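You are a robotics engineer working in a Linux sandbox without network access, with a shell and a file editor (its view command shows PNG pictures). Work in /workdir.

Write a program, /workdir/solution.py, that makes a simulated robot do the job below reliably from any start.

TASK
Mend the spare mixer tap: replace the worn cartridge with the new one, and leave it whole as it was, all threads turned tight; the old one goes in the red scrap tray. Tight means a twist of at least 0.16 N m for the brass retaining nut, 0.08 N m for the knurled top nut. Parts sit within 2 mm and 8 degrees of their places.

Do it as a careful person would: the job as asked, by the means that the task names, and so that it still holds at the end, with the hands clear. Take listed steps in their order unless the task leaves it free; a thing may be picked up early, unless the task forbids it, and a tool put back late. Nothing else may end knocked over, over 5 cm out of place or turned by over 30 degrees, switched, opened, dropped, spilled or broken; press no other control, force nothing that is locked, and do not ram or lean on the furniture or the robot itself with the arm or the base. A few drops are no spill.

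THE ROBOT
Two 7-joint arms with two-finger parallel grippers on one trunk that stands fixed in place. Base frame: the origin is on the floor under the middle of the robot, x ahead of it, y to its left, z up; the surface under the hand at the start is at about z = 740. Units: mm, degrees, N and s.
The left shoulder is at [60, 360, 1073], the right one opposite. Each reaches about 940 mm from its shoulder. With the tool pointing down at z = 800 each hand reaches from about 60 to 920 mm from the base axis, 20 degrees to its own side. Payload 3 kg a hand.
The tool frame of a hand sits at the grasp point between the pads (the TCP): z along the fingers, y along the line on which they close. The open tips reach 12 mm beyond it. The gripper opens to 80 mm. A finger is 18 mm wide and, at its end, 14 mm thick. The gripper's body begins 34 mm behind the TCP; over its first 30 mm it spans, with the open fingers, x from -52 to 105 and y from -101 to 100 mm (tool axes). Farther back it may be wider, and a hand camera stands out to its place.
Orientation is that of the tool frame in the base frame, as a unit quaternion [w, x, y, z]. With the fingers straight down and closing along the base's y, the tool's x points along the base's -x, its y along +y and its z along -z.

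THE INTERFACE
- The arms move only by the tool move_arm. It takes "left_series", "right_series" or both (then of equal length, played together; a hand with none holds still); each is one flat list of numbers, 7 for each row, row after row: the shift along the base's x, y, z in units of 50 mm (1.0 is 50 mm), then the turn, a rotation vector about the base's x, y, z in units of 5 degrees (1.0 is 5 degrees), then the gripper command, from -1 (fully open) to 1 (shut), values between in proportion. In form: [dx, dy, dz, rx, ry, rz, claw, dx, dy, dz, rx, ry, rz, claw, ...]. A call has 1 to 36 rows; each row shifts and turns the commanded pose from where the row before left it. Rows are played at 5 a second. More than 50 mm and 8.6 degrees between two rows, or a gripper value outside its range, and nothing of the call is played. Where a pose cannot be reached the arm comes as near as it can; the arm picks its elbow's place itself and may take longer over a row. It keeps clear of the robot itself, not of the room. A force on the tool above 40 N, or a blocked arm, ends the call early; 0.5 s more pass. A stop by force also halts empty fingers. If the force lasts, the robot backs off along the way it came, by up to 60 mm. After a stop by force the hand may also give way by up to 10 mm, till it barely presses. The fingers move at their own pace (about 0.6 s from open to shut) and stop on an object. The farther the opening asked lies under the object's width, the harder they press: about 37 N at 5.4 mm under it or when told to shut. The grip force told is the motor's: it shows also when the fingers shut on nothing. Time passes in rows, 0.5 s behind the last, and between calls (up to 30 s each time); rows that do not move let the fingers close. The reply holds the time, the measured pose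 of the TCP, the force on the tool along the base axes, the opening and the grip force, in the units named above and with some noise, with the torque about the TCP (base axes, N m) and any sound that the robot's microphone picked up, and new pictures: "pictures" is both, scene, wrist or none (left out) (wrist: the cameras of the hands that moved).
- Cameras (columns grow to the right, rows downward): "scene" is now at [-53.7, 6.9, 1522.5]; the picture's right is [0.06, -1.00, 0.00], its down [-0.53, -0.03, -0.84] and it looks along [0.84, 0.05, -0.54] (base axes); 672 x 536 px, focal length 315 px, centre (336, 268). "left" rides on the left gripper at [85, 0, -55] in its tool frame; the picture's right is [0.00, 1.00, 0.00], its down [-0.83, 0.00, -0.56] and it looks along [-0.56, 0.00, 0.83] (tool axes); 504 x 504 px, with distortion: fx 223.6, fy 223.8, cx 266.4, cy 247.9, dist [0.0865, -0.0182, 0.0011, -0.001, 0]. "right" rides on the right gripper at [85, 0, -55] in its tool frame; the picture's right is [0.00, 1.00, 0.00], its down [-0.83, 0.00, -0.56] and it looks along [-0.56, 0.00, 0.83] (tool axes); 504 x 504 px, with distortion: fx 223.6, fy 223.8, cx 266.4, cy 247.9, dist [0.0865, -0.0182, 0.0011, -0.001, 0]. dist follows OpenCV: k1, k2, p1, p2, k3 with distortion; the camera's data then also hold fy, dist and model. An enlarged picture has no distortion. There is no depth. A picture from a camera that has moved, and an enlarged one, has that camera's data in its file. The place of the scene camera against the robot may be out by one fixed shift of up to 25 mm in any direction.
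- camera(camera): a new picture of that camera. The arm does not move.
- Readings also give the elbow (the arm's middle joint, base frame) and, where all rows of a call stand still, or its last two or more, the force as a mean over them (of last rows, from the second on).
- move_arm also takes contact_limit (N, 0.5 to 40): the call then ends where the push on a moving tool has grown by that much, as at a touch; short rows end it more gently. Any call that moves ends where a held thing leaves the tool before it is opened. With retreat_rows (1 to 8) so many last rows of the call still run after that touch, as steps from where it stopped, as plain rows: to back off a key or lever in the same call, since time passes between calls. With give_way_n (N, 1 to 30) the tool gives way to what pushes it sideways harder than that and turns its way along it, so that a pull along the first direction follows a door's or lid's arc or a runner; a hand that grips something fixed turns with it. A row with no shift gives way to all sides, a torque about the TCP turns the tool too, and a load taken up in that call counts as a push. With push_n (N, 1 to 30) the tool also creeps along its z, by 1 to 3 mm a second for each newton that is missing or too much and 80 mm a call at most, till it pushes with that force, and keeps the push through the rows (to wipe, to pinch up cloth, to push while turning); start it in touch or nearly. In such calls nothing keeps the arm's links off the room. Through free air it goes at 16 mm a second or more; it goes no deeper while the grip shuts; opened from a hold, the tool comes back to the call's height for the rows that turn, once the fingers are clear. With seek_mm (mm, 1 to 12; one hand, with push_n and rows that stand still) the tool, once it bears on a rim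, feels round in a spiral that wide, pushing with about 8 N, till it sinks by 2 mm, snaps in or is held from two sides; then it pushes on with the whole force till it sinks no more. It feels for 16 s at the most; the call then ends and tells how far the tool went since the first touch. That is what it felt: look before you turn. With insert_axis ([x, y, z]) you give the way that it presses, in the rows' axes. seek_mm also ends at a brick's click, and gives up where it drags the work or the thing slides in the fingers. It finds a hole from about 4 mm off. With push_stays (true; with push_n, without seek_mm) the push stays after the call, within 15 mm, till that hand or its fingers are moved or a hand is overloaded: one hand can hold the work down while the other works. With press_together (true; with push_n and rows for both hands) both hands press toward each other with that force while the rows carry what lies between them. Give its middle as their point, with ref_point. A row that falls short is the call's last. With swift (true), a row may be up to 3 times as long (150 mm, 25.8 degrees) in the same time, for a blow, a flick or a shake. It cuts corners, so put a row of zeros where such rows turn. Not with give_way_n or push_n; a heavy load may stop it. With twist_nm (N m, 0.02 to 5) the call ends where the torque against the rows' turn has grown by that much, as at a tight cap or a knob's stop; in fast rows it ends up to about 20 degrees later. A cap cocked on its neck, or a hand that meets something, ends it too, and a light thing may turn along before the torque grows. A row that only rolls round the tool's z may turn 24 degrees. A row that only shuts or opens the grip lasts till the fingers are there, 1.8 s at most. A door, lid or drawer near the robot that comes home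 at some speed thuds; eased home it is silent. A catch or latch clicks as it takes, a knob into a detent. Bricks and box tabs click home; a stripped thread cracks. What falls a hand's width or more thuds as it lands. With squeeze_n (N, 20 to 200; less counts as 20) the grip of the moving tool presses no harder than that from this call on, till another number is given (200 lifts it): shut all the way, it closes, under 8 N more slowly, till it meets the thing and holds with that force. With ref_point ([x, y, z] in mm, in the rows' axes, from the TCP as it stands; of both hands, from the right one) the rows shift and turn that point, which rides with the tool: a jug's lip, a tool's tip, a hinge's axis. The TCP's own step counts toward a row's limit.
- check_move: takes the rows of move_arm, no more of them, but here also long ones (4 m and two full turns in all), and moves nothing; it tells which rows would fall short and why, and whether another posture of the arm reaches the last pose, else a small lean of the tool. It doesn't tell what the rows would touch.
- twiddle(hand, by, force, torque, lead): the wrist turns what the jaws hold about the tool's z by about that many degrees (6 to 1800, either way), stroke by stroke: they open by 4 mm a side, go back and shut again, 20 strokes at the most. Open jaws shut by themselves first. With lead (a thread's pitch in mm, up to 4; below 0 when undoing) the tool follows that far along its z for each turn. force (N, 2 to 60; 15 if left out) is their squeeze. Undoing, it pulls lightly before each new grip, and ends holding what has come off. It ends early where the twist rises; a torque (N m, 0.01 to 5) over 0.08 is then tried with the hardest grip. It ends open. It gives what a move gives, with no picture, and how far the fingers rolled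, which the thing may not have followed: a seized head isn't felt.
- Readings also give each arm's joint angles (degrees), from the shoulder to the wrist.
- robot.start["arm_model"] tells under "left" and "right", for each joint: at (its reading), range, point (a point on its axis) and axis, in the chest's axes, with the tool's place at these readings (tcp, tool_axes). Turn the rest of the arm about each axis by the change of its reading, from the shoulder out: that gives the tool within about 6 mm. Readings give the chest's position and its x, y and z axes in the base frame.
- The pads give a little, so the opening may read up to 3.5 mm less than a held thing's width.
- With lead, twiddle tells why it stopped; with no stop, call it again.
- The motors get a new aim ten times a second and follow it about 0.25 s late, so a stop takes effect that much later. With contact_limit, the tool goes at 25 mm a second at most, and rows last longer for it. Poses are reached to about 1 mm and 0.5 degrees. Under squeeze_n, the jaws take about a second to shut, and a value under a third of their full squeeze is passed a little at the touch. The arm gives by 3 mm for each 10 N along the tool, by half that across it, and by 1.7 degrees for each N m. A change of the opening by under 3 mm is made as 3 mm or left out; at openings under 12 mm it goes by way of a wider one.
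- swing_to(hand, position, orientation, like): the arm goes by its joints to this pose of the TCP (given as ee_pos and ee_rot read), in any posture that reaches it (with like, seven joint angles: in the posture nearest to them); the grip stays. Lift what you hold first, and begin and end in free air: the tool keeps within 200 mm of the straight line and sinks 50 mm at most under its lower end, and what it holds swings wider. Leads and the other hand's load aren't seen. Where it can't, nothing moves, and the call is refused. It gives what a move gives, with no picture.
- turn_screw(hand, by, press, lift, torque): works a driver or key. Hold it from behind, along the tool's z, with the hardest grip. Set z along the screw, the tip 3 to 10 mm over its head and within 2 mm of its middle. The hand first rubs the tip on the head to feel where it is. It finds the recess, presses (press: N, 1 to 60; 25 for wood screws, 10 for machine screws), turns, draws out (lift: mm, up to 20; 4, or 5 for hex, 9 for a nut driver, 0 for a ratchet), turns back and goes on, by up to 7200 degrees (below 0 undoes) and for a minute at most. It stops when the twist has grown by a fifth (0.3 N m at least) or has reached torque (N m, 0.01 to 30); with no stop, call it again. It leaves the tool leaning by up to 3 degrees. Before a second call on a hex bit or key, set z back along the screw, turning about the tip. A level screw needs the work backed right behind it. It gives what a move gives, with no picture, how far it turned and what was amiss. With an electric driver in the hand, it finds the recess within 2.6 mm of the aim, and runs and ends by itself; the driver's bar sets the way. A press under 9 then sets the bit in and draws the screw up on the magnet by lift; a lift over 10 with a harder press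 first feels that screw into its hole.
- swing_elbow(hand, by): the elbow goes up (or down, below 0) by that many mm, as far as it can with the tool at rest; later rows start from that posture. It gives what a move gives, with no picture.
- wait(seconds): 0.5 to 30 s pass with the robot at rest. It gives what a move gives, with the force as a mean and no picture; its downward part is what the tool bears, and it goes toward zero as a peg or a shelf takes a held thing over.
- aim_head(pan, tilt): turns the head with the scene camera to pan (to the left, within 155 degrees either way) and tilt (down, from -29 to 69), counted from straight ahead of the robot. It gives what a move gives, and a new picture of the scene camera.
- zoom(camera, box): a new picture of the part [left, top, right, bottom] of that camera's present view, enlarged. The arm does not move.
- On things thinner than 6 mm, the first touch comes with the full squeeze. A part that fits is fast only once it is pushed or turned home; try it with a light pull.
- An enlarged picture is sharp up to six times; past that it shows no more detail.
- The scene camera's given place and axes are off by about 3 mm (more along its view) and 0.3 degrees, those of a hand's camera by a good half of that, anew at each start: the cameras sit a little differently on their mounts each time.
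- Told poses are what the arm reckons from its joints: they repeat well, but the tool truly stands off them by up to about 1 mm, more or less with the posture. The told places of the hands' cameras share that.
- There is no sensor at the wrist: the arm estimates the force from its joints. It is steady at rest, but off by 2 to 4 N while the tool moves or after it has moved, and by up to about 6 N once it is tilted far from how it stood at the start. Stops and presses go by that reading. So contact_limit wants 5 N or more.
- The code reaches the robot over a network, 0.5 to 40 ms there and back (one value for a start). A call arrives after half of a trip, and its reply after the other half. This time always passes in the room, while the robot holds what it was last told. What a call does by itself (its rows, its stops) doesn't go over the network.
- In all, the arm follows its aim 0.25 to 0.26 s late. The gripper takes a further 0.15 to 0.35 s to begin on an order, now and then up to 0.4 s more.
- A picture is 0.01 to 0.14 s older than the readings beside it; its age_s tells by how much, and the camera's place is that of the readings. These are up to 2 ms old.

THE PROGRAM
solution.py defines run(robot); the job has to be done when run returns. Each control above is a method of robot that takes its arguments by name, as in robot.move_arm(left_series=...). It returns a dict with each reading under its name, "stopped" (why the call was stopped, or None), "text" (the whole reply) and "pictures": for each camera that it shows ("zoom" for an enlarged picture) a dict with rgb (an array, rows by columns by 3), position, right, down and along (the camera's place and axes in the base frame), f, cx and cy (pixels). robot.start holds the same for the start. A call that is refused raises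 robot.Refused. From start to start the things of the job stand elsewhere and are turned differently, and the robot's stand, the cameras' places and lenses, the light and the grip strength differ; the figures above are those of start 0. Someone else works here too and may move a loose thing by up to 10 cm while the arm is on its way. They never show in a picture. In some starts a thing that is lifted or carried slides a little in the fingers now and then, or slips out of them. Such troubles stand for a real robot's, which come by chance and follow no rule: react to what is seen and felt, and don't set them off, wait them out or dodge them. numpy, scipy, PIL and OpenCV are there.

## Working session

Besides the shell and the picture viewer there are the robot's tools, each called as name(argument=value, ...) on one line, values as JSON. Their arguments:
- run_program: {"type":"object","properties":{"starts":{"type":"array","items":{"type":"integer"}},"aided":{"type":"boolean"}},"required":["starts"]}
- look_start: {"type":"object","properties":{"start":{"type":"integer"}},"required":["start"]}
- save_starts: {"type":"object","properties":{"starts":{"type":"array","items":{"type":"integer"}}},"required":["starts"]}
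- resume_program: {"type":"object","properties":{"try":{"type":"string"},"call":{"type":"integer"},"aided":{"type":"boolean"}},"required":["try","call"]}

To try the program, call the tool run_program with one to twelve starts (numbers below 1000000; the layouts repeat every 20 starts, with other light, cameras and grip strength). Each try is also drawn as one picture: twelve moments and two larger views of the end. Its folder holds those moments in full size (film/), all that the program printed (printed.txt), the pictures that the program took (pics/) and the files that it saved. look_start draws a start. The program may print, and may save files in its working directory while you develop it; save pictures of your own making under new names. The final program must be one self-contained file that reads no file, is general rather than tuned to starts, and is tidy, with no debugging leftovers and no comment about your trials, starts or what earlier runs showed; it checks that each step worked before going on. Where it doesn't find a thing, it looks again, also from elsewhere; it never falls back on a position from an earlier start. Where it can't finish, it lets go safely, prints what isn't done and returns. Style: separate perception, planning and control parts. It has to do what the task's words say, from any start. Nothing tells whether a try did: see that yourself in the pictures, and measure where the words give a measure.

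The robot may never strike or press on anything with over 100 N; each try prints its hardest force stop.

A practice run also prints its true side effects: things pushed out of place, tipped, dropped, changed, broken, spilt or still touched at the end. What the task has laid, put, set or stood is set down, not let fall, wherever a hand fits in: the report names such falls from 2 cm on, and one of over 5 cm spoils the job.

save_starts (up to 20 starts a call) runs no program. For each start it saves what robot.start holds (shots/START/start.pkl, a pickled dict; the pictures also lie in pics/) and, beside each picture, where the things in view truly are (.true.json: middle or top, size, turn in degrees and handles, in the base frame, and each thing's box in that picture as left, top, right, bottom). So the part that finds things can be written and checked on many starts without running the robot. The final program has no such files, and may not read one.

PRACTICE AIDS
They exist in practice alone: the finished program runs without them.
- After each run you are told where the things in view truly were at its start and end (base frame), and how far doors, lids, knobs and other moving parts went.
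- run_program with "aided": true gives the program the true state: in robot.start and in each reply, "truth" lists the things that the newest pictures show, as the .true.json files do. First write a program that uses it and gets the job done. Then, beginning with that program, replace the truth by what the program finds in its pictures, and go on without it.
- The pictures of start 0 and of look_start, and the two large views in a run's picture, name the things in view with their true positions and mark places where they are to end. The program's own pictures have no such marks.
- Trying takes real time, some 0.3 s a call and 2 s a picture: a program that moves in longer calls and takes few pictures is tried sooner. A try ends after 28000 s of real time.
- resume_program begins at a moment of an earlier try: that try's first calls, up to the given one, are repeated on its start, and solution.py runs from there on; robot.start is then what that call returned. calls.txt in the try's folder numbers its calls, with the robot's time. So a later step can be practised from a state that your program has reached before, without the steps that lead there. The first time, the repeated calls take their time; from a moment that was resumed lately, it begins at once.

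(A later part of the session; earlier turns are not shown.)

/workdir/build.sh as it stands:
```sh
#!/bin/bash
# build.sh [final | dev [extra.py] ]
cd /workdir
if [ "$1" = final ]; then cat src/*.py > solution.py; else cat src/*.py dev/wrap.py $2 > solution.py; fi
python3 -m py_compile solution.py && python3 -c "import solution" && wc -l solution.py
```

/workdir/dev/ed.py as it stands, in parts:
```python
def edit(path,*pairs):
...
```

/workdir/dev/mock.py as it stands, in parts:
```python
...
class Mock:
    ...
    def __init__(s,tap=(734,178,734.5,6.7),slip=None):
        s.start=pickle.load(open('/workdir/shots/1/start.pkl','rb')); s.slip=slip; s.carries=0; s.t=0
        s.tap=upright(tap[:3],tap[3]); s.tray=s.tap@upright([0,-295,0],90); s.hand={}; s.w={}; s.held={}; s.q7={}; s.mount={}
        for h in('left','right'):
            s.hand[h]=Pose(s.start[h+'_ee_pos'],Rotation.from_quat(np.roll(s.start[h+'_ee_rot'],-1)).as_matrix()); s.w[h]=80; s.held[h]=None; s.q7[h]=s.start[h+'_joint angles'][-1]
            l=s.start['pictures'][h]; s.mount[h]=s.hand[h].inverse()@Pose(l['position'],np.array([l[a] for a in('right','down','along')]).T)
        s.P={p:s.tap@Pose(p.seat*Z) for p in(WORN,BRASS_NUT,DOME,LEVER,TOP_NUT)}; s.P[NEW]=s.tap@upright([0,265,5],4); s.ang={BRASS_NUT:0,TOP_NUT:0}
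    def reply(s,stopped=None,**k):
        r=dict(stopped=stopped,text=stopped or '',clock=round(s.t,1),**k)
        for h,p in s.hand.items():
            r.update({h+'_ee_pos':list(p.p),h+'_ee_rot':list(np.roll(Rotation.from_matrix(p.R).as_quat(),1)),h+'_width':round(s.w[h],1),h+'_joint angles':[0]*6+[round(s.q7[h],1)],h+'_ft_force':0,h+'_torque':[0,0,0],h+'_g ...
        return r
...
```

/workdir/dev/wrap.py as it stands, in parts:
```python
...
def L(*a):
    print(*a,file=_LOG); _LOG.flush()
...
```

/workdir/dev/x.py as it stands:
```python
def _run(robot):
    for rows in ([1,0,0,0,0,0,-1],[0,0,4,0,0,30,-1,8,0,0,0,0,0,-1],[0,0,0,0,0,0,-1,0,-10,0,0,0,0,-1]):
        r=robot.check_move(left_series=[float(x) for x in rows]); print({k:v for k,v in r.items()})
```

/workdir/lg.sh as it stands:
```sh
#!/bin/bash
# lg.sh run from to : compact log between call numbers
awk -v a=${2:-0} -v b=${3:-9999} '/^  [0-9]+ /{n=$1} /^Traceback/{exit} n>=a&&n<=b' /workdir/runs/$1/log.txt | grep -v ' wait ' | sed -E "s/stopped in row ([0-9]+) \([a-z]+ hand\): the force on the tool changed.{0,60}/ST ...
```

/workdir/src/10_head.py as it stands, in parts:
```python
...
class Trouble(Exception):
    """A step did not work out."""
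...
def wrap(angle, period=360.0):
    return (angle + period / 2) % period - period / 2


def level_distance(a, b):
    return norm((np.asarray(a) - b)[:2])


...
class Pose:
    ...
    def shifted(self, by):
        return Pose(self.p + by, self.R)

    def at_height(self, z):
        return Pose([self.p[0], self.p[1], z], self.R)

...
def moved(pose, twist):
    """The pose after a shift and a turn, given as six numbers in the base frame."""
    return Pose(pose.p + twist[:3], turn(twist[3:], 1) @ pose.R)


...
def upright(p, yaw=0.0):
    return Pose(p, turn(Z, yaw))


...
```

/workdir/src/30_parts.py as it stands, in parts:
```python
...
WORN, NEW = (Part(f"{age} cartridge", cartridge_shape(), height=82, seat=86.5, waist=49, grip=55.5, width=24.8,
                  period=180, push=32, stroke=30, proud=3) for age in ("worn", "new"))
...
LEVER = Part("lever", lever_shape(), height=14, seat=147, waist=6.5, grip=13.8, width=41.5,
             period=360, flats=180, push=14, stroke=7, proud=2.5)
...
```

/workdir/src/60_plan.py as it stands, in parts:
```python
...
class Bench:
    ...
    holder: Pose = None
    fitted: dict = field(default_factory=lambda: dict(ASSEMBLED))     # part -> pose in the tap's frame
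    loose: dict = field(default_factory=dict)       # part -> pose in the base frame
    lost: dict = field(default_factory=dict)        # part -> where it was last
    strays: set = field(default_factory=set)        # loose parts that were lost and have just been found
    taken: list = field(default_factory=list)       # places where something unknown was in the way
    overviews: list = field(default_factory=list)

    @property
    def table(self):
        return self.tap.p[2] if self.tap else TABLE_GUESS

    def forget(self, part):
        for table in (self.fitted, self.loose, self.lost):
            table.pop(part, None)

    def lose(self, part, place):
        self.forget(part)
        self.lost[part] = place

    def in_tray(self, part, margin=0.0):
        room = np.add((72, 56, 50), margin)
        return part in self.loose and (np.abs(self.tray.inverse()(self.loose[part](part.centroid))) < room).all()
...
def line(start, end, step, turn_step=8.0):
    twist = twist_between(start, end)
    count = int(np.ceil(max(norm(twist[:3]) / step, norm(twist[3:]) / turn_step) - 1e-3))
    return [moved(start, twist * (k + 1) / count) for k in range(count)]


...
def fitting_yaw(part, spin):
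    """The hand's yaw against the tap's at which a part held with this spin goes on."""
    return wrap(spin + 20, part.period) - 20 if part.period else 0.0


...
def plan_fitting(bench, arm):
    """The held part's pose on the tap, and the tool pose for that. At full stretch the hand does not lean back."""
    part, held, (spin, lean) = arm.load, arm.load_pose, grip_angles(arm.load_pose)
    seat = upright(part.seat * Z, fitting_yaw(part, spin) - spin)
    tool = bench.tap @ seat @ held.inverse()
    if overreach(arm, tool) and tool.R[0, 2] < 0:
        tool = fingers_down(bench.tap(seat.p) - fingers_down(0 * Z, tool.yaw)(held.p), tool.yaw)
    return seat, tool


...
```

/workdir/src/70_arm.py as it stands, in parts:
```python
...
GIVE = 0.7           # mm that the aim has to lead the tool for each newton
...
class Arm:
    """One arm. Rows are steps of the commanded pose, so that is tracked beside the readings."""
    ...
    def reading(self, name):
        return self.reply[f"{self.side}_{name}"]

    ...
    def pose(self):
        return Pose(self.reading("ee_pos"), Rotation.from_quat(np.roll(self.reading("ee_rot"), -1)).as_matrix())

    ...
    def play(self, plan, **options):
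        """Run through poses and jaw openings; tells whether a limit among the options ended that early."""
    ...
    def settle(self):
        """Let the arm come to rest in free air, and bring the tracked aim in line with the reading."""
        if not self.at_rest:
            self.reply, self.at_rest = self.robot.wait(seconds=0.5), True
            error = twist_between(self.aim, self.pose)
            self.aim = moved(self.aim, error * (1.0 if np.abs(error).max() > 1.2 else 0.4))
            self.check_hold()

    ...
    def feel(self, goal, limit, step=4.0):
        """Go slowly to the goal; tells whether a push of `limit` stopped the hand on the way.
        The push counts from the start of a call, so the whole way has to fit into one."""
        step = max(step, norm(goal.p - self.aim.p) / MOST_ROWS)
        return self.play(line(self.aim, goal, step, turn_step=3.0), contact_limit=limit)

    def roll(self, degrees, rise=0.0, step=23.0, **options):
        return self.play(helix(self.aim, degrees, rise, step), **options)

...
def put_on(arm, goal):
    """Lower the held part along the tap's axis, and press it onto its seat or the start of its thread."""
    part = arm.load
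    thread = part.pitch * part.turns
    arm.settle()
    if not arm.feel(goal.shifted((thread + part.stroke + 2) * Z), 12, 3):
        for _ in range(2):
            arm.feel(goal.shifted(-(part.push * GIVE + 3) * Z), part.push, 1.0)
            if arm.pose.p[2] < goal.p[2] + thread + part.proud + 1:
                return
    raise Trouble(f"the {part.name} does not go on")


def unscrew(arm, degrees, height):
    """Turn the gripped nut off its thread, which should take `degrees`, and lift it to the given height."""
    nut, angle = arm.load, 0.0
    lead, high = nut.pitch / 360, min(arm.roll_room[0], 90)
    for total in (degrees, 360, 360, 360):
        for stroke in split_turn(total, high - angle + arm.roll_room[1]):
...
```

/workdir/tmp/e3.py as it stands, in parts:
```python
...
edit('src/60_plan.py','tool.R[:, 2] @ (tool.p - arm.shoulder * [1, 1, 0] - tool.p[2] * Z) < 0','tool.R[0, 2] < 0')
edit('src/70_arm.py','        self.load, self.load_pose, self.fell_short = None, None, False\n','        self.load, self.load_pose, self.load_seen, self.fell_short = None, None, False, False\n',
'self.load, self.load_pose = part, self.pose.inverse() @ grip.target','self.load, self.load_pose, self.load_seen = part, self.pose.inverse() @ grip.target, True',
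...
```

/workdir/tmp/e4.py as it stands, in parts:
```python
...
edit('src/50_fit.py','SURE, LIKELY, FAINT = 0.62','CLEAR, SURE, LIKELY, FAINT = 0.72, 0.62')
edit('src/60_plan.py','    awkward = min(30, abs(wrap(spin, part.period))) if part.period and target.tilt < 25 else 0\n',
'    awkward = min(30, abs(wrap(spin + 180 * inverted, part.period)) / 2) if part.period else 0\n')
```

```bash
cd /workdir && cat dev/ed.py && python3 - <<'E'
import sys; sys.path.insert(0,'dev')
from ed import edit
edit('src/70_arm.py',
'''    def roll(self, degrees, rise=0.0, step=23.0, **options):
''','''    def press(self, goal, force):
        """Push down onto the goal, step by step, till the push has reached `force`. The arm gives mostly
        at the shoulder, so the aim leads on a slant that keeps the tool itself on the vertical."""
        out, z, relief = goal.p - self.shoulder, self.aim.p[2], min(0.0, self.push)
        slant = out * (1, 1, 0) * out[2] / (out[:2] @ out[:2])
        while self.push - relief < force and z > goal.p[2] - GIVE * force - 4:
            step = np.clip(GIVE * (force + relief - self.push), 1.0, 2.5)
            z -= step
            self.play([goal.at_height(z).shifted(max(0.0, self.pose.p[2] - z - step / 2) * slant)])

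    def wiggle(self):
        """Circle and roll to and fro a little, keeping the push."""
        self.play([moved(self.aim, np.sin(a) * np.array([1.2 * np.cos(3 * a), 1.2 * np.sin(3 * a), 0, 0, 0, 10]))
                   for a in np.linspace(0, 2 * np.pi, 30)])

    def roll(self, degrees, rise=0.0, step=23.0, **options):
''',
'''    @property
    def wrist(self):
''','''    @property
    def push(self):
        return self.reading("ft_force")[2]

    @property
    def wrist(self):
''',
'''    """Lower the held part along the tap's axis, and press it onto its seat or the start of its thread."""
    part = arm.load
    thread = part.pitch * part.turns
    arm.settle()
    if not arm.feel(goal.shifted((thread + part.stroke + 2) * Z), 12, 3):
        for _ in range(2):
            arm.feel(goal.shifted(-(part.push * GIVE + 3) * Z), part.push, 1.0)
            if arm.pose.p[2] < goal.p[2] + thread + part.proud + 1:
                return
    raise Trouble(f"the {part.name} does not go on")
''','''    """Lower the held part along the tap's axis, and press it onto its seat or the start of its thread.
    A part that catches is wiggled, and so is the cartridge always, for its pins to find their holes."""
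    part, home = arm.load, False
    goal = goal.shifted(part.pitch * part.turns * Z)
    arm.settle()
    if not arm.feel(goal.shifted((part.stroke + 2) * Z), 12, 3):
        for wiggle in (False, True, True):
            if wiggle:
                arm.wiggle()
            arm.press(goal, part.push)
            home = arm.pose.p[2] < goal.p[2] + part.proud + 0.5
            if home and (wiggle or part is not NEW):
                break
        arm.play(line(arm.aim, goal.at_height(arm.pose.p[2]), 5))
    if not home:
        raise Trouble(f"the {part.name} does not go on")
''')
edit('src/60_plan.py',
'''    seat = upright(part.seat * Z, fitting_yaw(part, spin) - spin)
''','''    spindle = wrap(bench.fitted[NEW].yaw, 90) if part is LEVER else 0.0
    seat = upright(part.seat * Z, fitting_yaw(part, spin) - spin + spindle / 2)
''')
E
for d in runs/031_* runs/032_*; do grep -B0 '= put' $d/log.txt | awk '{printf "%s | ", $0}' | sed 's/= put//g; s/  */ /g'; echo; done; for d in runs/031_* runs/032_*; do grep -E '= seat (lever|top|dome|brass)' $d/log.txt | tail -4 | sed 's/ tap .*//; s/= seat//; s/  */ /g' | tr '\n' '|'; echo; done
```

```text
def edit(path,*pairs):
    path='/workdir/'+path; s=open(path).read()
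    for a,b in zip(pairs[::2],pairs[1::2]):
        if isinstance(a,tuple):
            assert s.count(a[0])==1,(s.count(a[0]),a[0]); i=s.index(a[0]); j=s.index(a[1],i) if a[1] else len(s); s=s[:i]+b+s[j:]
        else:
            assert s.count(a)==1,(s.count(a),a); s=s.replace(a,b)
    open(path,'w').write(s)
 [ 1.39 -0.06 -1.57] | -- | [ 0.11 -0.05 4.44] | -- | [ 0.31 0.03 -0.18] | -- | [ 0.56 -0.07 0.35] | -- | [1.14 0.01 2.26] | 
 [1.39 0.28 0.21] | -- | [-0.24 0.27 4.82] | -- | [ 0.08 0.25 -0.27] | -- | [ 0.76 -0.17 0.23] | -- | [0.82 0.27 2.48] | 
 [ 2.04 -0.26 -1.28] | -- | [0.04 0.24 4.51] | -- | [ 2.16 0.45 -5.36] | -- | [ 0.74 -0.16 -0.01] | -- | [ 0.88 -0.06 5.37] | -- | [ 0.98 -0.31 5.19] | 
 [ 0.97 -0.63 -0.39] | -- | [-0.29 0.17 4.56] | -- | [-0.09 -0. -0.44] | -- | [ 0.69 -0.47 0.22] | -- | [1.1 0.01 2.49] | 
 [ 3.35 -0.12 15.34] | -- | [ 2.89 -1.17 14.23] | -- | [ 0.45 -0.22 2.12] | -- | [ 0.1 -0.09 4.62] | -- | [ 0.06 -0.1 0.05] | -- | [ 0.27 -0.23 7.35] | -- | [-0.11 -0.16 7.27] | -- | [ 0.22 -0.09 7.2 ] | -- | [ 0.2 -0.19 7.22] | -- | [ 0.17 -0.25 7.42] | -- | [-0.05 -0.14 7.15] | -- | [-0.11 -0.08 0.44] | -- | [0.82 0.07 2.95] | 
 [ 0.43 -0.6 0.05] | -- | [-0.58 -0.1 4.56] | -- | [ 0.09 -0.1 -0.08] | -- | [ 0.14 -0.62 0.37] | -- | [0.4 0.08 5.5 ] | -- | [ 1.08 -0.09 2.8 ] | 
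 [ 1.21 -0.74 -0.54] | -- | [-0.17 -0.27 4.19] | -- | [ 0.12 -0.23 -0.6 ] | -- | [ 0.81 -0.86 0.02] | -- | [ 1.26 -0.27 2.14] | 
 [ 2.32 -0.22 -0.52] | -- | [0.58 0.32 4.78] | -- | [ 0.3 -0. -0.1] | -- | [ 0.04 -0.13 0.31] | -- | [1.07 0.32 5.13] | 
 [ 1.37 -0.4 0.37] | -- | [0.09 0.06 5.04] | -- | [ 0.44 0.41 -0.39] | -- | [0.67 0.03 0.44] | -- | [1.2 0.17 2.67] | 
 [ 1.7 -0.19 -0.43] | -- | [ 0.06 -0.08 4.4 ] | -- | [ 0.55 -0.18 -0.56] | -- | [ 0.8 -0.08 0.3 ] | -- | [ 0.84 -0.43 2.4 ] | 
 [ 0.72 -0.39 0.09] | -- | [-0.46 0.21 4.66] | -- | [ 0.27 0.1 -0.3 ] | -- | [0.55 0.23 0.64] | -- | [1.26 0.14 2.56] | 
 [ 1.2 -0.23 -0.19] | -- | [-0.4 -0.18 4.47] | -- | [ 0.32 -0.04 -0.18] | -- | [ 0.36 -0.1 0.37] | -- | [ 1.15 -0.12 2.45] | 
 brass nut [ -0.05 0.17 123.19] yaw -2.3 tilt 0.0| dome cover [ 0.25 0.08 128.08] yaw 0.5 tilt 0.0| lever [ 0.38 -0.52 148.19] yaw -1.0 tilt 4.4| top nut [ 0.19 -0.16 160.8 ] yaw -0.1 tilt 0.0|
 brass nut [ -0.17 0.03 123.29] yaw -1.3 tilt 0.0| dome cover [ 0.18 0.09 128.1 ] yaw -0.1 tilt 0.0| lever [ 0.93 -0.03 148.5 ] yaw 0.2 tilt 4.9| top nut [ 0.03 0.29 161.15] yaw 0.8 tilt 0.0|
 brass nut [ 0.04 0.02 122.84] yaw -1.2 tilt 0.0| dome cover [ 0.64 -0.1 127.64] yaw -0.2 tilt 0.0| lever [ 1.2 -0.33 147.58] yaw -0.3 tilt 5.0| top nut [ 0.77 0.26 160.57] yaw 0.1 tilt 0.0|
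 brass nut [ -0.03 -0.12 123.19] yaw -1.9 tilt 0.0| dome cover [ 0.17 -0.12 128.14] yaw 0.0 tilt 0.0| lever [ 0.89 -0.33 148.36] yaw -0.4 tilt 5.0| top nut [ -0.31 0.13 161.39] yaw 0.0 tilt 0.0|
 brass nut [ -0.17 -0.04 123.08] yaw -0.7 tilt 0.0| dome cover [ 0.11 -0.01 127.91] yaw -0.3 tilt 0.0| lever [ 0.78 -0.31 148.24] yaw -1.2 tilt 5.0| top nut [ -0.3 -0.02 161.35] yaw 0.3 tilt 0.0|
 brass nut [ -0.28 -0.11 123.28] yaw -2.0 tilt 0.0| dome cover [ -0.02 -0.17 128.23] yaw -0.0 tilt 0.0| lever [ 1. -0.32 148.39] yaw 0.1 tilt 5.1| top nut [ -0.04 0.07 161.24] yaw 0.4 tilt 0.0|
 brass nut [ -0.22 0.03 123.06] yaw -0.9 tilt 0.0| dome cover [ 0.24 -0.05 127.9 ] yaw 0.1 tilt 0.0| lever [ 1.05 -0.16 147.99] yaw 0.3 tilt 4.5| top nut [ -0.19 -0.26 161.37] yaw -0.1 tilt 0.0|
 brass nut [ -0.22 0.22 122.97] yaw -1.9 tilt 0.0| dome cover [ 0.48 -0.04 127.98] yaw 0.2 tilt 0.0| lever [ 0.86 -0.1 148.25] yaw 0.2 tilt 5.0| top nut [ 0.2 0.15 161.39] yaw 0.3 tilt 0.0|
 brass nut [ 0.07 0.32 123.36] yaw -1.7 tilt 0.0| dome cover [ 0.21 0.12 128.43] yaw -0.3 tilt 0.0| lever [ 0.81 -0.08 148.64] yaw 0.0 tilt 5.1| top nut [ 0.1 0.34 161.21] yaw 0.0 tilt 0.0|
 brass nut [ 0.03 0. 122.95] yaw -1.6 tilt 0.0| dome cover [ 0.32 -0.04 127.96] yaw 0.1 tilt 0.0| lever [ 0.95 -0.04 148.33] yaw -0.2 tilt 5.0| top nut [ 0.97 -0.36 160.8 ] yaw -0.9 tilt 1.1|
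 brass nut [ -0.23 -0. 123.1 ] yaw -1.0 tilt 0.0| dome cover [ 0.19 -0.07 128.27] yaw -0.1 tilt 0.0| lever [ -0.03 0.17 148.07] yaw 0.8 tilt 2.8| top nut [ -0.5 0.21 161.48] yaw 0.1 tilt 0.0|
 brass nut [ -0.21 0.01 123.21] yaw -1.6 tilt 0.0| dome cover [ 0.22 0.1 128.13] yaw 4.7 tilt 0.0| lever [ 1.11 -0.12 148.67] yaw 0.2 tilt 5.0| top nut [ 0.15 -0.01 161.18] yaw 5.0 tilt 0.0|
```

```bash
cd /workdir && for s in 21 23; do W=190 ./lg.sh 032_start$s | awk '/> install dome/{c=1} /> install lever/{c=0} c' | grep -E 'held|cl: |= put|= seat|!'; done; grep -h -o "heard: [a-z ]*" runs/032_*/log.txt | sort | uniq -c
```

```text
 254 l n7 cl: 10 t 414.0 [509.3 379.3 758.5] yaw 7.1 tilt 0.1 q7 -8.5 F [-0.3, -0.1, 0.3] Tz -0.04 w 68.4 g 0.0 
 256 l n13 cl: 15 t 418.8 [509.8 379.7 781.2] yaw 7.5 tilt 0.2 q7 -6.7 F [0.3, -0.6, -2.4] Tz -0.08 w 48.0 g 35.2 
 #260 held_pose<check_load score 0.85 [734.01 178.68 936.82] yaw 6.5 tilt 0.4 
 = held dome cover [-0.26 0.1 12.78] [0.01 -0.08 -0.14]
 263 l n18 cl: 12 t 430.0 [733.9 178. 897.2] yaw 6.7 tilt 0.3 q7 17.6 F [0.5, -0.5, 0.0] Tz 0.1 w 48.0 g 34.5 
 264 l n34 cl: 30 t 437.5 [735.4 178.6 881.4] yaw 6.8 tilt 0.2 q7 17.7 F [-0.6, -1.0, 2.1] Tz 0.05 w 48.4 g 35.0 [heard: snap, STOPF 34
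 = put [2.16 0.45 -5.36]
 = seat dome cover [0.64 -0.1 127.64] yaw -0.2 tilt 0.0 tap [733.48 178.27 745.43] yaw 6.5 tilt 0.0
 255 l n7 cl: 10 t 412.9 [549.6 417.9 762.5] yaw -0.3 tilt 0.1 q7 -18.4 F [1.7, -0.6, -1.6] Tz 0.23 w 66.4 g 0.0 
 257 l n13 cl: 15 t 417.6 [549.8 418. 784.6] yaw -0.3 tilt 0.3 q7 -17.6 F [2.2, -0.1, 0.4] Tz -0.09 w 47.8 g 39.2 
 #261 held_pose<check_load score 0.84 [745.18 189.91 939.06] yaw -0.6 tilt 0.2 
 = held dome cover [-0.01 0.06 13.44] [0.23 0.05 0.05]
 264 l n18 cl: 12 t 428.6 [746. 189.8 900.1] yaw -1.1 tilt 0.3 q7 8.8 F [2.6, 0.1, -0.5] Tz 0.27 w 47.8 g 38.9 
 265 l n34 cl: 30 t 434.5 [745.8 189.6 890.5] yaw -1.1 tilt 0.5 q7 9.0 F [0.0, 0.4, 1.5] Tz 0.13 w 47.8 g 38.9 [heard: snap, STOPF 27
 = put [-0.09 -0. -0.44]
 = seat dome cover [0.17 -0.12 128.14] yaw 0.0 tilt 0.0 tap [745.89 189.57 748.96] yaw -1.0 tilt 0.0
     10 heard: pop
     10 heard: snap
      2 heard: thud
```

```bash
cd /workdir && cat > dev/drops.py <<'E'
_rng=None; _drops=[0]; _SEED=1; _P=0.45; _MAX=4
_go=Arm.go
def _dropping(s,*corners,opening=None):
    global _rng
    if _rng is None: _rng=np.random.default_rng([_SEED,int(abs(sum(s.robot.start['pictures']['left']['position']))*100)])
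    if s.load and not s.opening and level_distance(s.aim.p,corners[-1].p)>100 and _drops[0]<_MAX and _rng.random()<_P:
        plan,start=[],s.aim
        for c in corners: plan,start=plan+line(start,c,15),c
        k=_rng.integers(1,len(plan)); plan=line(s.aim,s.aim,1)+plan[:k]
        s.play(plan[:-3]); s.opening=s.width+7; s.play(plan[-3:]); s.play([s.opening]); _drops[0]+=1
        print('DROP',s.load.name,s.pose.p); L('DROP',s.load.name,s.pose.p)
        s.free_place,s.free_wrist=s.aim.p,s.wrist
        s.play([0.0])
    return _go(s,*corners,opening=opening)
Arm.go=_dropping
def _HOOK(job,name,a):
    if name in('hunt',):
        T={t['name']:t for c in('scene','left','right') for t in job.robot.r.camera(camera=c)['truth']}
        L('   truth',[(t['centre'],t.get('yaw'),t.get('tilt')) for n,t in T.items() if a[0].name.split()[0] in n])
E
cat dev/pull.py dev/drops.py > dev/x.py; sed -i '/^_unscrew=unscrew/,/return _unscrew/d' dev/x.py dev/pull.py; cat dev/x.py | head -14; sed -i "s/h+'_ft_force':0,/h+'_ft_force':[0,0,s.F],/; s/s.carries=0; s.t=0/s.carries=0; s.t=0; s.F=0; s.sunk=np.zeros(3)/" dev/mock.py; ./build.sh dev dev/x.py
```

```text
_draw_out=Arm.draw_out
def _stepwise(s,height,limit):
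    if limit==21 and s.load in (DOME,WORN):
        F=[]; s.settle(); F.append(s.reading('ft_force')[2])
        for i in range(20):
            s.play([s.aim.shifted(1.0*Z)]); F.append(s.reading('ft_force')[2])
            if 'pop' in s.reply['text'] or F[-1]<-24 or (i>5 and F[-1]>min(F[:-3])): break
        print('pull',s.load.name,min(F),F[0],len(F))
    return _draw_out(s,height,limit)
Arm.draw_out=_stepwise
_rng=None; _drops=[0]; _SEED=1; _P=0.45; _MAX=4
_go=Arm.go
def _dropping(s,*corners,opening=None):
    global _rng
1932 solution.py
```

run_program(starts=[41,43,44,45,46,47,48,49,60,62], aided=true)

```text
start 41: the program ran to its end; ended at 779 s after 506 calls; force stops 0; side effects: none; picture: runs/036_start41/film.png
truly, at the start (base frame, mm): spare mixer tap middle [723.0, 177.0, 804.0], turned -83.0 degrees; new cartridge middle [703.0, 431.0, 786.0], turned -87.0 degrees; tap lever middle [702.0, 174.0, 897.0], turned -83.0 degrees; dome cover middle [734.0, 178.0, 877.0], turned -83.0 degrees; knurled top nut middle [734.0, 178.0, 908.0], turned -83.0 degrees; red scrap tray top [751.0, -114.0, 744.0], turned -81.0 degrees; scrap tray middle [751.0, -114.0, 753.0], turned -81.0 degrees; spares tray middle [703.0, 431.0, 749.0], turned -87.0 degrees
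truly, at the end (base frame, mm): spare mixer tap middle [723.0, 177.0, 804.0], turned -83.0 degrees; new cartridge middle [734.0, 178.0, 867.0], turned -81.0 degrees; tap lever middle [702.0, 174.0, 897.0], turned -81.0 degrees; dome cover middle [734.0, 178.0, 877.0], turned -83.0 degrees; knurled top nut middle [734.0, 178.0, 908.0], turned 155.0 degrees; worn cartridge middle [757.0, -114.0, 762.0], turned -84.0 degrees; red scrap tray top [751.0, -114.0, 744.0], turned -81.0 degrees; spares tray middle [703.0, 432.0, 749.0], turned -87.0 degrees
DROP top nut [562.2 254.7 935.1]
Setback: the top nut slipped out of the fingers
DROP top nut [558.4  41.5 861.1]
Setback: the top nut slipped out of the fingers
DROP lever [574.2 249.5 935. ]
Setback: the lever slipped out of the fingers
pull dome cover -16.3 0.7 9
pull worn cartridge -18.4 0.4 13
DROP worn cartridge [454.   55.4 878.7]
Setback: the worn cartridge slipped out of the fingers
The tap is mended, and the worn cartridge is in the scrap tray.

start 43: the program ran to its end; ended at 1048 s after 677 calls; force stops 2, the hardest at 46 N; side effects: none; picture: runs/036_start43/film.png
truly, at the start (base frame, mm): spare mixer tap middle [734.0, 190.0, 807.0], turned -91.0 degrees; new cartridge middle [747.0, 453.0, 789.0], turned -90.0 degrees; tap lever middle [713.0, 190.0, 900.0], turned -91.0 degrees; dome cover middle [745.0, 189.0, 880.0], turned -91.0 degrees; knurled top nut middle [745.0, 189.0, 910.0], turned -91.0 degrees; red scrap tray top [750.0, -121.0, 747.0], turned -72.0 degrees; scrap tray middle [750.0, -121.0, 755.0], turned -72.0 degrees
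truly, at the end (base frame, mm): spare mixer tap middle [734.0, 190.0, 807.0], turned -91.0 degrees; tap lever middle [712.0, 190.0, 900.0], turned -91.0 degrees; dome cover middle [745.0, 190.0, 880.0], turned -63.0 degrees; knurled top nut middle [745.0, 190.0, 910.0], turned -94.0 degrees; worn cartridge middle [749.0, -122.0, 788.0], turned -91.0 degrees; red scrap tray top [750.0, -121.0, 747.0], turned -72.0 degrees
pull dome cover -14.2 0.1 7
DROP dome cover [548.  418.1 906. ]
Setback: the dome cover slipped out of the fingers
DROP brass nut [594.4 363.2 940.8]
Setback: the brass nut slipped out of the fingers
pull worn cartridge -16.6 -0.6 11
DROP brass nut [605.  351.6 942. ]
Setback: the brass nut slipped out of the fingers
Setback: the right arm fell short of its goal
Setback: the right arm fell short of its goal
Setback: the dome cover slipped out of the fingers
Setback: the right arm fell short of its goal
DROP dome cover [408.3   7.3 981.1]
Setback: the dome cover slipped out of the fingers
Setback: the fingers shut to 0.0 mm, which is not the dome cover
Setback: the dome cover is not where it was
Setback: the fingers met something on the way to the dome cover
Setback: the dome cover is not where it was
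Setback: the left arm was stopped in row 2 (left hand): the force on the tool passed its limit at 46 N (the readings are from after the stop); the commanded pose is now the measured one
The tap is mended, and the worn cartridge is in the scrap tray.

start 44: the program ran to its end; ended at 639 s after 268 calls; force stops 0; side effects: bt worn was dropped, not set down; picture: runs/036_start44/film.png
truly, at the start (base frame, mm): spare mixer tap middle [812.0, 121.0, 806.0], turned -95.0 degrees; new cartridge middle [844.0, 381.0, 788.0], turned -92.0 degrees; tap lever middle [791.0, 123.0, 899.0], turned -95.0 degrees; dome cover middle [823.0, 120.0, 879.0], turned -95.0 degrees; knurled top nut middle [823.0, 120.0, 909.0], turned -95.0 degrees; red scrap tray top [811.0, -179.0, 746.0], turned -113.0 degrees
truly, at the end (base frame, mm): spare mixer tap middle [812.0, 121.0, 806.0], turned -95.0 degrees; new cartridge middle [844.0, 381.0, 788.0], turned -92.0 degrees; tap lever middle [579.0, 24.0, 753.0], turned -96.0 degrees; brass retaining nut middle [626.0, 155.0, 751.0], turned -95.0 degrees; dome cover middle [672.0, 355.0, 751.0], turned 111.0 degrees; knurled top nut middle [634.0, 259.0, 749.0], turned -95.0 degrees; worn cartridge middle [369.0, -141.0, 758.0], turned 123.0 degrees; red scrap tray top [811.0, -179.0, 746.0], turned -113.0 degrees
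pull dome cover -15.6 0.2 8
DROP dome cover [663.6 340.6 934.1]
Setback: the dome cover slipped out of the fingers
pull worn cartridge -9.9 0.3 8
DROP worn cartridge [600.7 -83.1 866. ]
Setback: the worn cartridge slipped out of the fingers
Setback: there is no room for a hand at the worn cartridge
Setback: there is no room for a hand at the worn cartridge
Setback: there is no room for a hand at the worn cartridge
Setback: there is no room for a hand at the worn cartridge
Setback: there is no room for a hand at the worn cartridge
Setback: there is no room for a hand at the worn cartridge
Setback: there is no room for a hand at the worn cartridge
Setback: there is no room for a hand at the worn cartridge
Setback: there is no room for a hand at the worn cartridge
Setback: there is no room for a hand at the worn cartridge
Setback: there is no room for a hand at the worn cartridge
Setback: there is no room for a hand at the worn cartridge
Setback: there is no room for a hand at the worn cartridge
Not done: scrap the worn cartridge, install the new cartridge, install the brass nut, install the dome cover, install the lever, install the top nut.

start 45: the program ran to its end; ended at 841 s after 573 calls; force stops 1, the hardest at 40 N; side effects: none; picture: runs/036_start45/film.png
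truly, at the start (base frame, mm): spare mixer tap middle [804.0, 114.0, 806.0], turned -92.0 degrees; new cartridge middle [819.0, 380.0, 788.0], turned -89.0 degrees; tap lever middle [783.0, 115.0, 899.0], turned -92.0 degrees; dome cover middle [815.0, 114.0, 879.0], turned -92.0 degrees; knurled top nut middle [815.0, 114.0, 910.0], turned -92.0 degrees; red scrap tray top [829.0, -186.0, 746.0], turned -83.0 degrees; scrap tray middle [829.0, -186.0, 755.0], turned -83.0 degrees
truly, at the end (base frame, mm): spare mixer tap middle [804.0, 115.0, 806.0], turned -92.0 degrees; tap lever middle [783.0, 115.0, 899.0], turned -90.0 degrees; brass retaining nut middle [815.0, 115.0, 873.0], turned -94.0 degrees; dome cover middle [815.0, 115.0, 879.0], turned -92.0 degrees; knurled top nut middle [815.0, 115.0, 910.0], turned -90.0 degrees; worn cartridge middle [819.0, -212.0, 787.0], turned -92.0 degrees; red scrap tray top [829.0, -186.0, 746.0], turned -83.0 degrees
DROP top nut [619.  239.9 852. ]
Setback: the top nut slipped out of the fingers
DROP lever [802.8 106.5 945.3]
Setback: the lever slipped out of the fingers
pull dome cover -5.5 1.7 8
pull worn cartridge -8.2 0.4 12
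Setback: the left arm was stopped in row 5 (left hand): the force on the tool passed its limit at 40 N (the readings are from after the stop); the commanded pose is now the measured one
DROP brass nut [582.9  30.4 926.9]
Setback: the brass nut slipped out of the fingers
DROP brass nut [584.1  31.1 897.9]
Setback: the brass nut slipped out of the fingers
The tap is mended, and the worn cartridge is in the scrap tray.

start 46: the program ran to its end; ended at 568 s after 252 calls; force stops 0; side effects: none; picture: runs/036_start46/film.png
truly, at the start (base frame, mm): spare mixer tap middle [741.0, 75.0, 804.0], turned -90.0 degrees; new cartridge middle [754.0, 346.0, 786.0], turned -84.0 degrees; tap lever middle [720.0, 75.0, 897.0], turned -90.0 degrees; dome cover middle [753.0, 75.0, 877.0], turned -90.0 degrees; knurled top nut middle [753.0, 75.0, 908.0], turned -90.0 degrees; red scrap tray top [778.0, -212.0, 744.0], turned -95.0 degrees; spares tray middle [754.0, 346.0, 749.0], turned -84.0 degrees
truly, at the end (base frame, mm): spare mixer tap middle [742.0, 75.0, 804.0], turned -90.0 degrees; new cartridge middle [754.0, 346.0, 786.0], turned -84.0 degrees; tap lever middle [520.0, -44.0, 752.0], turned -90.0 degrees; brass retaining nut middle [553.0, 92.0, 749.0], turned -90.0 degrees; dome cover middle [555.0, 301.0, 749.0], turned -90.0 degrees; knurled top nut middle [553.0, 196.0, 747.0], turned -90.0 degrees; worn cartridge middle [763.0, 91.0, 888.0], turned -76.0 degrees; red scrap tray top [778.0, -212.0, 744.0], turned -95.0 degrees
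pull dome cover -12.3 1.7 7
pull worn cartridge -17.9 1.4 19
DROP worn cartridge [743.6  64.3 942.6]
Setback: the worn cartridge slipped out of the fingers
Setback: there is no room for a hand at the worn cartridge
Setback: there is no room for a hand at the worn cartridge
Setback: there is no room for a hand at the worn cartridge
Setback: there is no room for a hand at the worn cartridge
Setback: there is no room for a hand at the worn cartridge
Setback: there is no room for a hand at the worn cartridge
Setback: there is no room for a hand at the worn cartridge
Setback: there is no room for a hand at the worn cartridge
Setback: there is no room for a hand at the worn cartridge
Setback: there is no room for a hand at the worn cartridge
Setback: there is no room for a hand at the worn cartridge
Setback: there is no room for a hand at the worn cartridge
Setback: the right arm fell short of its goal
While clearing the hands: the right arm fell short of its goal
Not done: scrap the worn cartridge, install the new cartridge, install the brass nut, install the dome cover, install the lever, install the top nut.

start 47: the program ran to its end; ended at 910 s after 749 calls; force stops 12, the hardest at 43 N; side effects: none; picture: runs/036_start47/film.png
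truly, at the start (base frame, mm): spare mixer tap middle [673.0, 99.0, 802.0], turned -91.0 degrees; new cartridge middle [692.0, 387.0, 784.0], turned -87.0 degrees; tap lever middle [652.0, 100.0, 895.0], turned -91.0 degrees; dome cover middle [684.0, 99.0, 875.0], turned -91.0 degrees; knurled top nut middle [684.0, 99.0, 906.0], turned -91.0 degrees; red scrap tray top [699.0, -193.0, 742.0], turned -95.0 degrees; scrap tray middle [699.0, -193.0, 751.0], turned -95.0 degrees
truly, at the end (base frame, mm): spare mixer tap middle [673.0, 100.0, 802.0], turned -91.0 degrees; new cartridge middle [684.0, 100.0, 865.0], turned -88.0 degrees; tap lever middle [450.0, -16.0, 750.0], turned -92.0 degrees; brass retaining nut middle [485.0, 118.0, 747.0], turned -91.0 degrees; dome cover middle [489.0, 328.0, 747.0], turned -21.0 degrees; knurled top nut middle [486.0, 223.0, 745.0], turned -89.0 degrees; worn cartridge middle [698.0, -193.0, 783.0], turned -91.0 degrees; red scrap tray top [699.0, -193.0, 742.0], turned -95.0 degrees; spares tray middle [692.0, 387.0, 747.0], turned -87.0 degrees
re from after the stop); the commanded pose is now the measured one
Setback: the left arm was stopped in row 7 (left hand): the force on the tool passed its limit at 40 N (the readings are from after the stop); the commanded pose is now the measured one
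Setback: the left arm was stopped in row 4 (left hand): the force on the tool passed its limit at 40 N (the readings are from after the stop); the commanded pose is now the measured one
Setback: the left arm was stopped in row 7 (left hand): the force on the tool passed its limit at 40 N (the readings are from after the stop); the commanded pose is now the measured one
Setback: the left arm was stopped in row 20 (left hand): the force on the tool passed its limit at 40 N (the readings are from after the stop); the commanded pose is now the measured one
Setback: the left arm was stopped in row 17 (left hand): the force on the tool passed its limit at 40 N (the readings are from after the stop); the commanded pose is now the measured one
Setback: the left arm was stopped in row 6 (left hand): the force on the tool passed its limit at 43 N (the readings are from after the stop); the commanded pose is now the measured one
Setback: the left arm was stopped in row 6 (left hand): the force on the tool passed its limit at 40 N (the readings are from after the stop); the commanded pose is now the measured one
Setback: the left arm was stopped in row 5 (left hand): the force on the tool passed its limit at 40 N (the readings are from after the stop); the commanded pose is now the measured one
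Setback: the left arm was stopped in row 7 (left hand): the force on the tool passed its limit at 40 N (the readings are from after the stop); the commanded pose is now the measured one
Setback: the left arm was stopped in row 11 (left hand): the held thing left the tool; the commanded pose is now the measured one
Setback: the left arm was stopped in row 9 (left hand): the held thing left the tool; the commanded pose is now the measured one
Setback: the left arm was stopped in row 15 (left hand): the force on the tool passed its limit at 40 N (the readings are from after the stop); the commanded pose is now the measured one
Setback: the left arm was stopped in row 6 (left hand): the force on the tool passed its limit at 40 N (the readings are from after the stop); the commanded pose is now the measured one
Not done: install the new cartridge, install the brass nut, install the dome cover, install the lever, install the top nut.

start 48: the program ran to its end; ended at 2049 s after 980 calls; force stops 10, the hardest at 111 N; side effects: none; picture: runs/036_start48/film.png
truly, at the start (base frame, mm): spare mixer tap middle [687.0, 71.0, 813.0], turned -92.0 degrees; new cartridge middle [711.0, 341.0, 795.0], turned -88.0 degrees; tap lever middle [666.0, 72.0, 906.0], turned -92.0 degrees; dome cover middle [698.0, 70.0, 886.0], turned -92.0 degrees; knurled top nut middle [698.0, 70.0, 917.0], turned -92.0 degrees; red scrap tray top [703.0, -237.0, 753.0], turned -105.0 degrees; scrap tray middle [703.0, -237.0, 762.0], turned -105.0 degrees; spares tray middle [711.0, 341.0, 758.0], turned -88.0 degrees
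truly, at the end (base frame, mm): spare mixer tap middle [687.0, 71.0, 813.0], turned -92.0 degrees; new cartridge middle [416.0, 200.0, 761.0], turned -83.0 degrees; tap lever middle [432.0, 2.0, 761.0], turned -89.0 degrees; brass retaining nut middle [493.0, -92.0, 758.0], turned -92.0 degrees; dome cover middle [512.0, 314.0, 758.0], turned -93.0 degrees; knurled top nut middle [503.0, 200.0, 756.0], turned -90.0 degrees; worn cartridge middle [702.0, -238.0, 794.0], turned -92.0 degrees; red scrap tray top [703.0, -237.0, 753.0], turned -105.0 degrees
truly, parts that move: teal mailer left inner wall turns from 90 (shut) to 0 (open) degrees: -0 at the start, -0 to -0 on the way, -0 at the end; teal mailer left wall top turns from 90 (shut) to 0 (open) degrees: -0 at the start, -0 to -0 on the way, -0 at the end; teal mailer left outer wall turns from 90 (shut) to 0 (open) degrees: 0 at the start, 0 to 0 on the way, 0 at the end; teal mailer left front ear turns from 90 (shut) to 0 (open) degrees: -0 at the start, -0 to -0 on the way, -0 at the end; teal mailer left back ear turns from 90 (shut) to 0 (open) degrees: 0 at the start, 0 to 0 on the way, 0 at the end; teal mailer left lid wing turns from 90 (shut) to 0 (open) degrees: 0 at the start, 0 to 0 on the way, 0 at the end; teal mailer front wall turns from 90 (shut) to 0 (open) degrees: -0 at the start, -0 to -0 on the way, -0 at the end; teal mailer back wall turns from 90 (shut) to 0 (open) degrees: -0 at the start, -0 to -0 on the way, -0 at the end
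ck: the lever slipped out of the fingers
pull dome cover -11.6 0.6 7
DROP dome cover [509.7 303.1 844.2]
Setback: the dome cover slipped out of the fingers
DROP brass nut [ 488.9 -100.7  808.3]
Setback: the brass nut slipped out of the fingers
pull worn cartridge -9.5 0.4 10
Setback: the left arm was stopped in row 1 (left hand): the force on the tool passed its limit at 41 N (the readings are from after the stop); the commanded pose is now the measured one
Setback: the left arm was stopped in row 1 (left hand): the force on the tool passed its limit at 40 N (the readings are from after the stop); the commanded pose is now the measured one
Setback: the left arm was stopped in row 1 (left hand): the force on the tool passed its limit at 40 N (the readings are from after the stop); the commanded pose is now the measured one
DROP new cartridge [411.7 173.3 899. ]
Setback: the new cartridge slipped out of the fingers
Setback: the left arm was stopped in row 10 (left hand): the force on the tool passed its limit at 40 N (the readings are from after the stop); the commanded pose is now the measured one
Setback: the left arm was stopped in row 1 (left hand): the force on the tool passed its limit at 40 N (the readings are from after the stop); the commanded pose is now the measured one
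Setback: the left arm was stopped in row 4 (left hand): the force on the tool passed its limit at 40 N (the readings are from after the stop); the commanded pose is now the measured one
Setback: the left arm was stopped in row 17 (left hand): the force on the tool passed its limit at 44 N (the readings are from after the stop); the commanded pose is now the measured one
Setback: the left arm was stopped in row 19 (left hand): the force on the tool passed its limit at 54 N (the readings are from after the stop); the commanded pose is now the measured one
Setback: the new cartridge is not where it was
Setback: the new cartridge is nowhere to be seen
Setback: the left arm was stopped in row 1 (left hand): the force on the tool passed its limit at 111 N (the readings are from after the stop); the commanded pose is now the measured one
Setback: the new cartridge is not where it was
Setback: the left arm was stopped in row 6 (left hand): the force on the tool passed its limit at 42 N (the readings are from after the stop); the commanded pose is now the measured one
Not done: install the new cartridge, install the brass nut, install the dome cover, install the lever, install the top nut.

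start 49: the program ran to its end; ended at 650 s after 294 calls; force stops 0; side effects: bt worn on the floor; bt worn was dropped, not set down; picture: runs/036_start49/film.png
truly, at the start (base frame, mm): spare mixer tap middle [691.0, 305.0, 798.0], turned -85.0 degrees; new cartridge middle [682.0, 577.0, 780.0], turned -76.0 degrees; tap lever middle [670.0, 303.0, 891.0], turned -85.0 degrees; dome cover middle [703.0, 305.0, 871.0], turned -85.0 degrees; knurled top nut middle [703.0, 305.0, 901.0], turned -85.0 degrees; red scrap tray top [749.0, 7.0, 738.0], turned -92.0 degrees; scrap tray middle [749.0, 7.0, 746.0], turned -92.0 degrees
truly, at the end (base frame, mm): spare mixer tap middle [692.0, 305.0, 798.0], turned -85.0 degrees; new cartridge middle [682.0, 577.0, 780.0], turned -76.0 degrees; tap lever middle [462.0, 406.0, 745.0], turned -85.0 degrees; brass retaining nut middle [485.0, 513.0, 743.0], turned -85.0 degrees; dome cover middle [488.0, 50.0, 743.0], turned 44.0 degrees; knurled top nut middle [462.0, 217.0, 741.0], turned -13.0 degrees; worn cartridge middle [87.0, -1091.0, 11.0], turned 28.0 degrees; red scrap tray top [719.0, -140.0, 738.0], turned -25.0 degrees
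DROP top nut [493.6 409.6 914.1]
Setback: the top nut slipped out of the fingers
pull dome cover -7.9 0.8 6
DROP dome cover [516.9 140.3 871.7]
Setback: the dome cover slipped out of the fingers
pull worn cartridge -16.0 1.0 14
DROP worn cartridge [700.9 171.5 937.8]
Setback: the worn cartridge slipped out of the fingers
Setback: there is no room for a hand at the worn cartridge
Setback: there is no room for a hand at the worn cartridge
Setback: there is no room for a hand at the worn cartridge
Setback: there is no room for a hand at the worn cartridge
Setback: there is no room for a hand at the worn cartridge
Setback: there is no room for a hand at the worn cartridge
Setback: there is no room for a hand at the worn cartridge
Setback: there is no room for a hand at the worn cartridge
Setback: there is no room for a hand at the worn cartridge
Setback: there is no room for a hand at the worn cartridge
Setback: there is no room for a hand at the worn cartridge
Setback: there is no room for a hand at the worn cartridge
Setback: there is no room for a hand at the worn cartridge
While clearing the hands: the right arm fell short of its goal
Not done: scrap the worn cartridge, install the new cartridge, install the brass nut, install the dome cover, install the lever, install the top nut.

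start 60: the program ran to its end; ended at 961 s after 611 calls; force stops 0; side effects: none; picture: runs/036_start60/film.png
truly, at the start (base frame, mm): spare mixer tap middle [813.0, 119.0, 813.0], turned -93.0 degrees; new cartridge middle [839.0, 378.0, 795.0], turned -93.0 degrees; tap lever middle [792.0, 120.0, 906.0], turned -93.0 degrees; dome cover middle [824.0, 118.0, 886.0], turned -93.0 degrees; knurled top nut middle [824.0, 118.0, 916.0], turned -93.0 degrees; red scrap tray top [823.0, -185.0, 753.0], turned -68.0 degrees
truly, at the end (base frame, mm): spare mixer tap middle [813.0, 119.0, 813.0], turned -93.0 degrees; new cartridge middle [824.0, 118.0, 876.0], turned -91.0 degrees; tap lever middle [792.0, 119.0, 906.0], turned -92.0 degrees; dome cover middle [824.0, 118.0, 886.0], turned -94.0 degrees; knurled top nut middle [824.0, 118.0, 916.0], turned 118.0 degrees; worn cartridge middle [824.0, -185.0, 794.0], turned -93.0 degrees; red scrap tray top [823.0, -185.0, 753.0], turned -68.0 degrees
DROP top nut [692.1 208.6 945.7]
Setback: the top nut slipped out of the fingers
DROP lever [641.   23.7 940.6]
Setback: the lever slipped out of the fingers
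pull dome cover -4.0 0.3 6
pull worn cartridge -16.6 0.0 11
DROP worn cartridge [ 575.8 -153.   880.5]
Setback: the worn cartridge slipped out of the fingers
DROP new cartridge [830.2 277.1 944.6]
Setback: the new cartridge slipped out of the fingers
The tap is mended, and the worn cartridge is in the scrap tray.

start 62: the program ran to its end; ended at 1344 s after 942 calls; force stops 14, the hardest at 44 N; side effects: none; picture: runs/036_start62/film.png
truly, at the start (base frame, mm): spare mixer tap middle [799.0, 135.0, 804.0], turned -92.0 degrees; new cartridge middle [824.0, 402.0, 786.0], turned -81.0 degrees; tap lever middle [778.0, 136.0, 897.0], turned -92.0 degrees; dome cover middle [810.0, 135.0, 877.0], turned -92.0 degrees; knurled top nut middle [810.0, 135.0, 907.0], turned -92.0 degrees; red scrap tray top [806.0, -174.0, 744.0], turned -99.0 degrees
truly, at the end (base frame, mm): spare mixer tap middle [799.0, 135.0, 804.0], turned -92.0 degrees; new cartridge middle [810.0, 135.0, 867.0], turned -90.0 degrees; tap lever middle [574.0, 23.0, 751.0], turned -93.0 degrees; brass retaining nut middle [610.0, 157.0, 749.0], turned 148.0 degrees; dome cover middle [670.0, 296.0, 749.0], turned -92.0 degrees; knurled top nut middle [613.0, 262.0, 747.0], turned -91.0 degrees; worn cartridge middle [805.0, -172.0, 761.0], turned -93.0 degrees; red scrap tray top [806.0, -174.0, 744.0], turned -99.0 degrees
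ft hand): the force on the tool passed its limit at 40 N (the readings are from after the stop); the commanded pose is now the measured one
Setback: the left arm was stopped in row 1 (left hand): the force on the tool passed its limit at 40 N (the readings are from after the stop); the commanded pose is now the measured one
Setback: the left arm was stopped in row 1 (left hand): the force on the tool passed its limit at 40 N (the readings are from after the stop); the commanded pose is now the measured one
Setback: the left arm was stopped in row 1 (left hand): the force on the tool passed its limit at 40 N (the readings are from after the stop); the commanded pose is now the measured one
Setback: the left arm was stopped in row 17 (left hand): the force on the tool passed its limit at 40 N (the readings are from after the stop); the commanded pose is now the measured one
Setback: the left arm was stopped in row 1 (left hand): the force on the tool passed its limit at 40 N (the readings are from after the stop); the commanded pose is now the measured one
Setback: the left arm was stopped in row 19 (left hand): the force on the tool passed its limit at 44 N (the readings are from after the stop); the commanded pose is now the measured one
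Setback: the left arm was stopped in row 2 (left hand): the force on the tool passed its limit at 40 N (the readings are from after the stop); the commanded pose is now the measured one
Setback: the left arm was stopped in row 1 (left hand): the force on the tool passed its limit at 40 N (the readings are from after the stop); the commanded pose is now the measured one
Setback: the left arm was stopped in row 1 (left hand): the force on the tool passed its limit at 40 N (the readings are from after the stop); the commanded pose is now the measured one
Setback: the left arm was stopped in row 18 (left hand): the force on the tool passed its limit at 40 N (the readings are from after the stop); the commanded pose is now the measured one
Setback: the left arm was stopped in row 30 (left hand): the force on the tool passed its limit at 44 N (the readings are from after the stop); the commanded pose is now the measured one
Setback: the left arm was stopped in row 4 (left hand): the force on the tool passed its limit at 40 N (the readings are from after the stop); the commanded pose is now the measured one
Not done: install the new cartridge, install the brass nut, install the dome cover, install the lever, install the top nut.
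```

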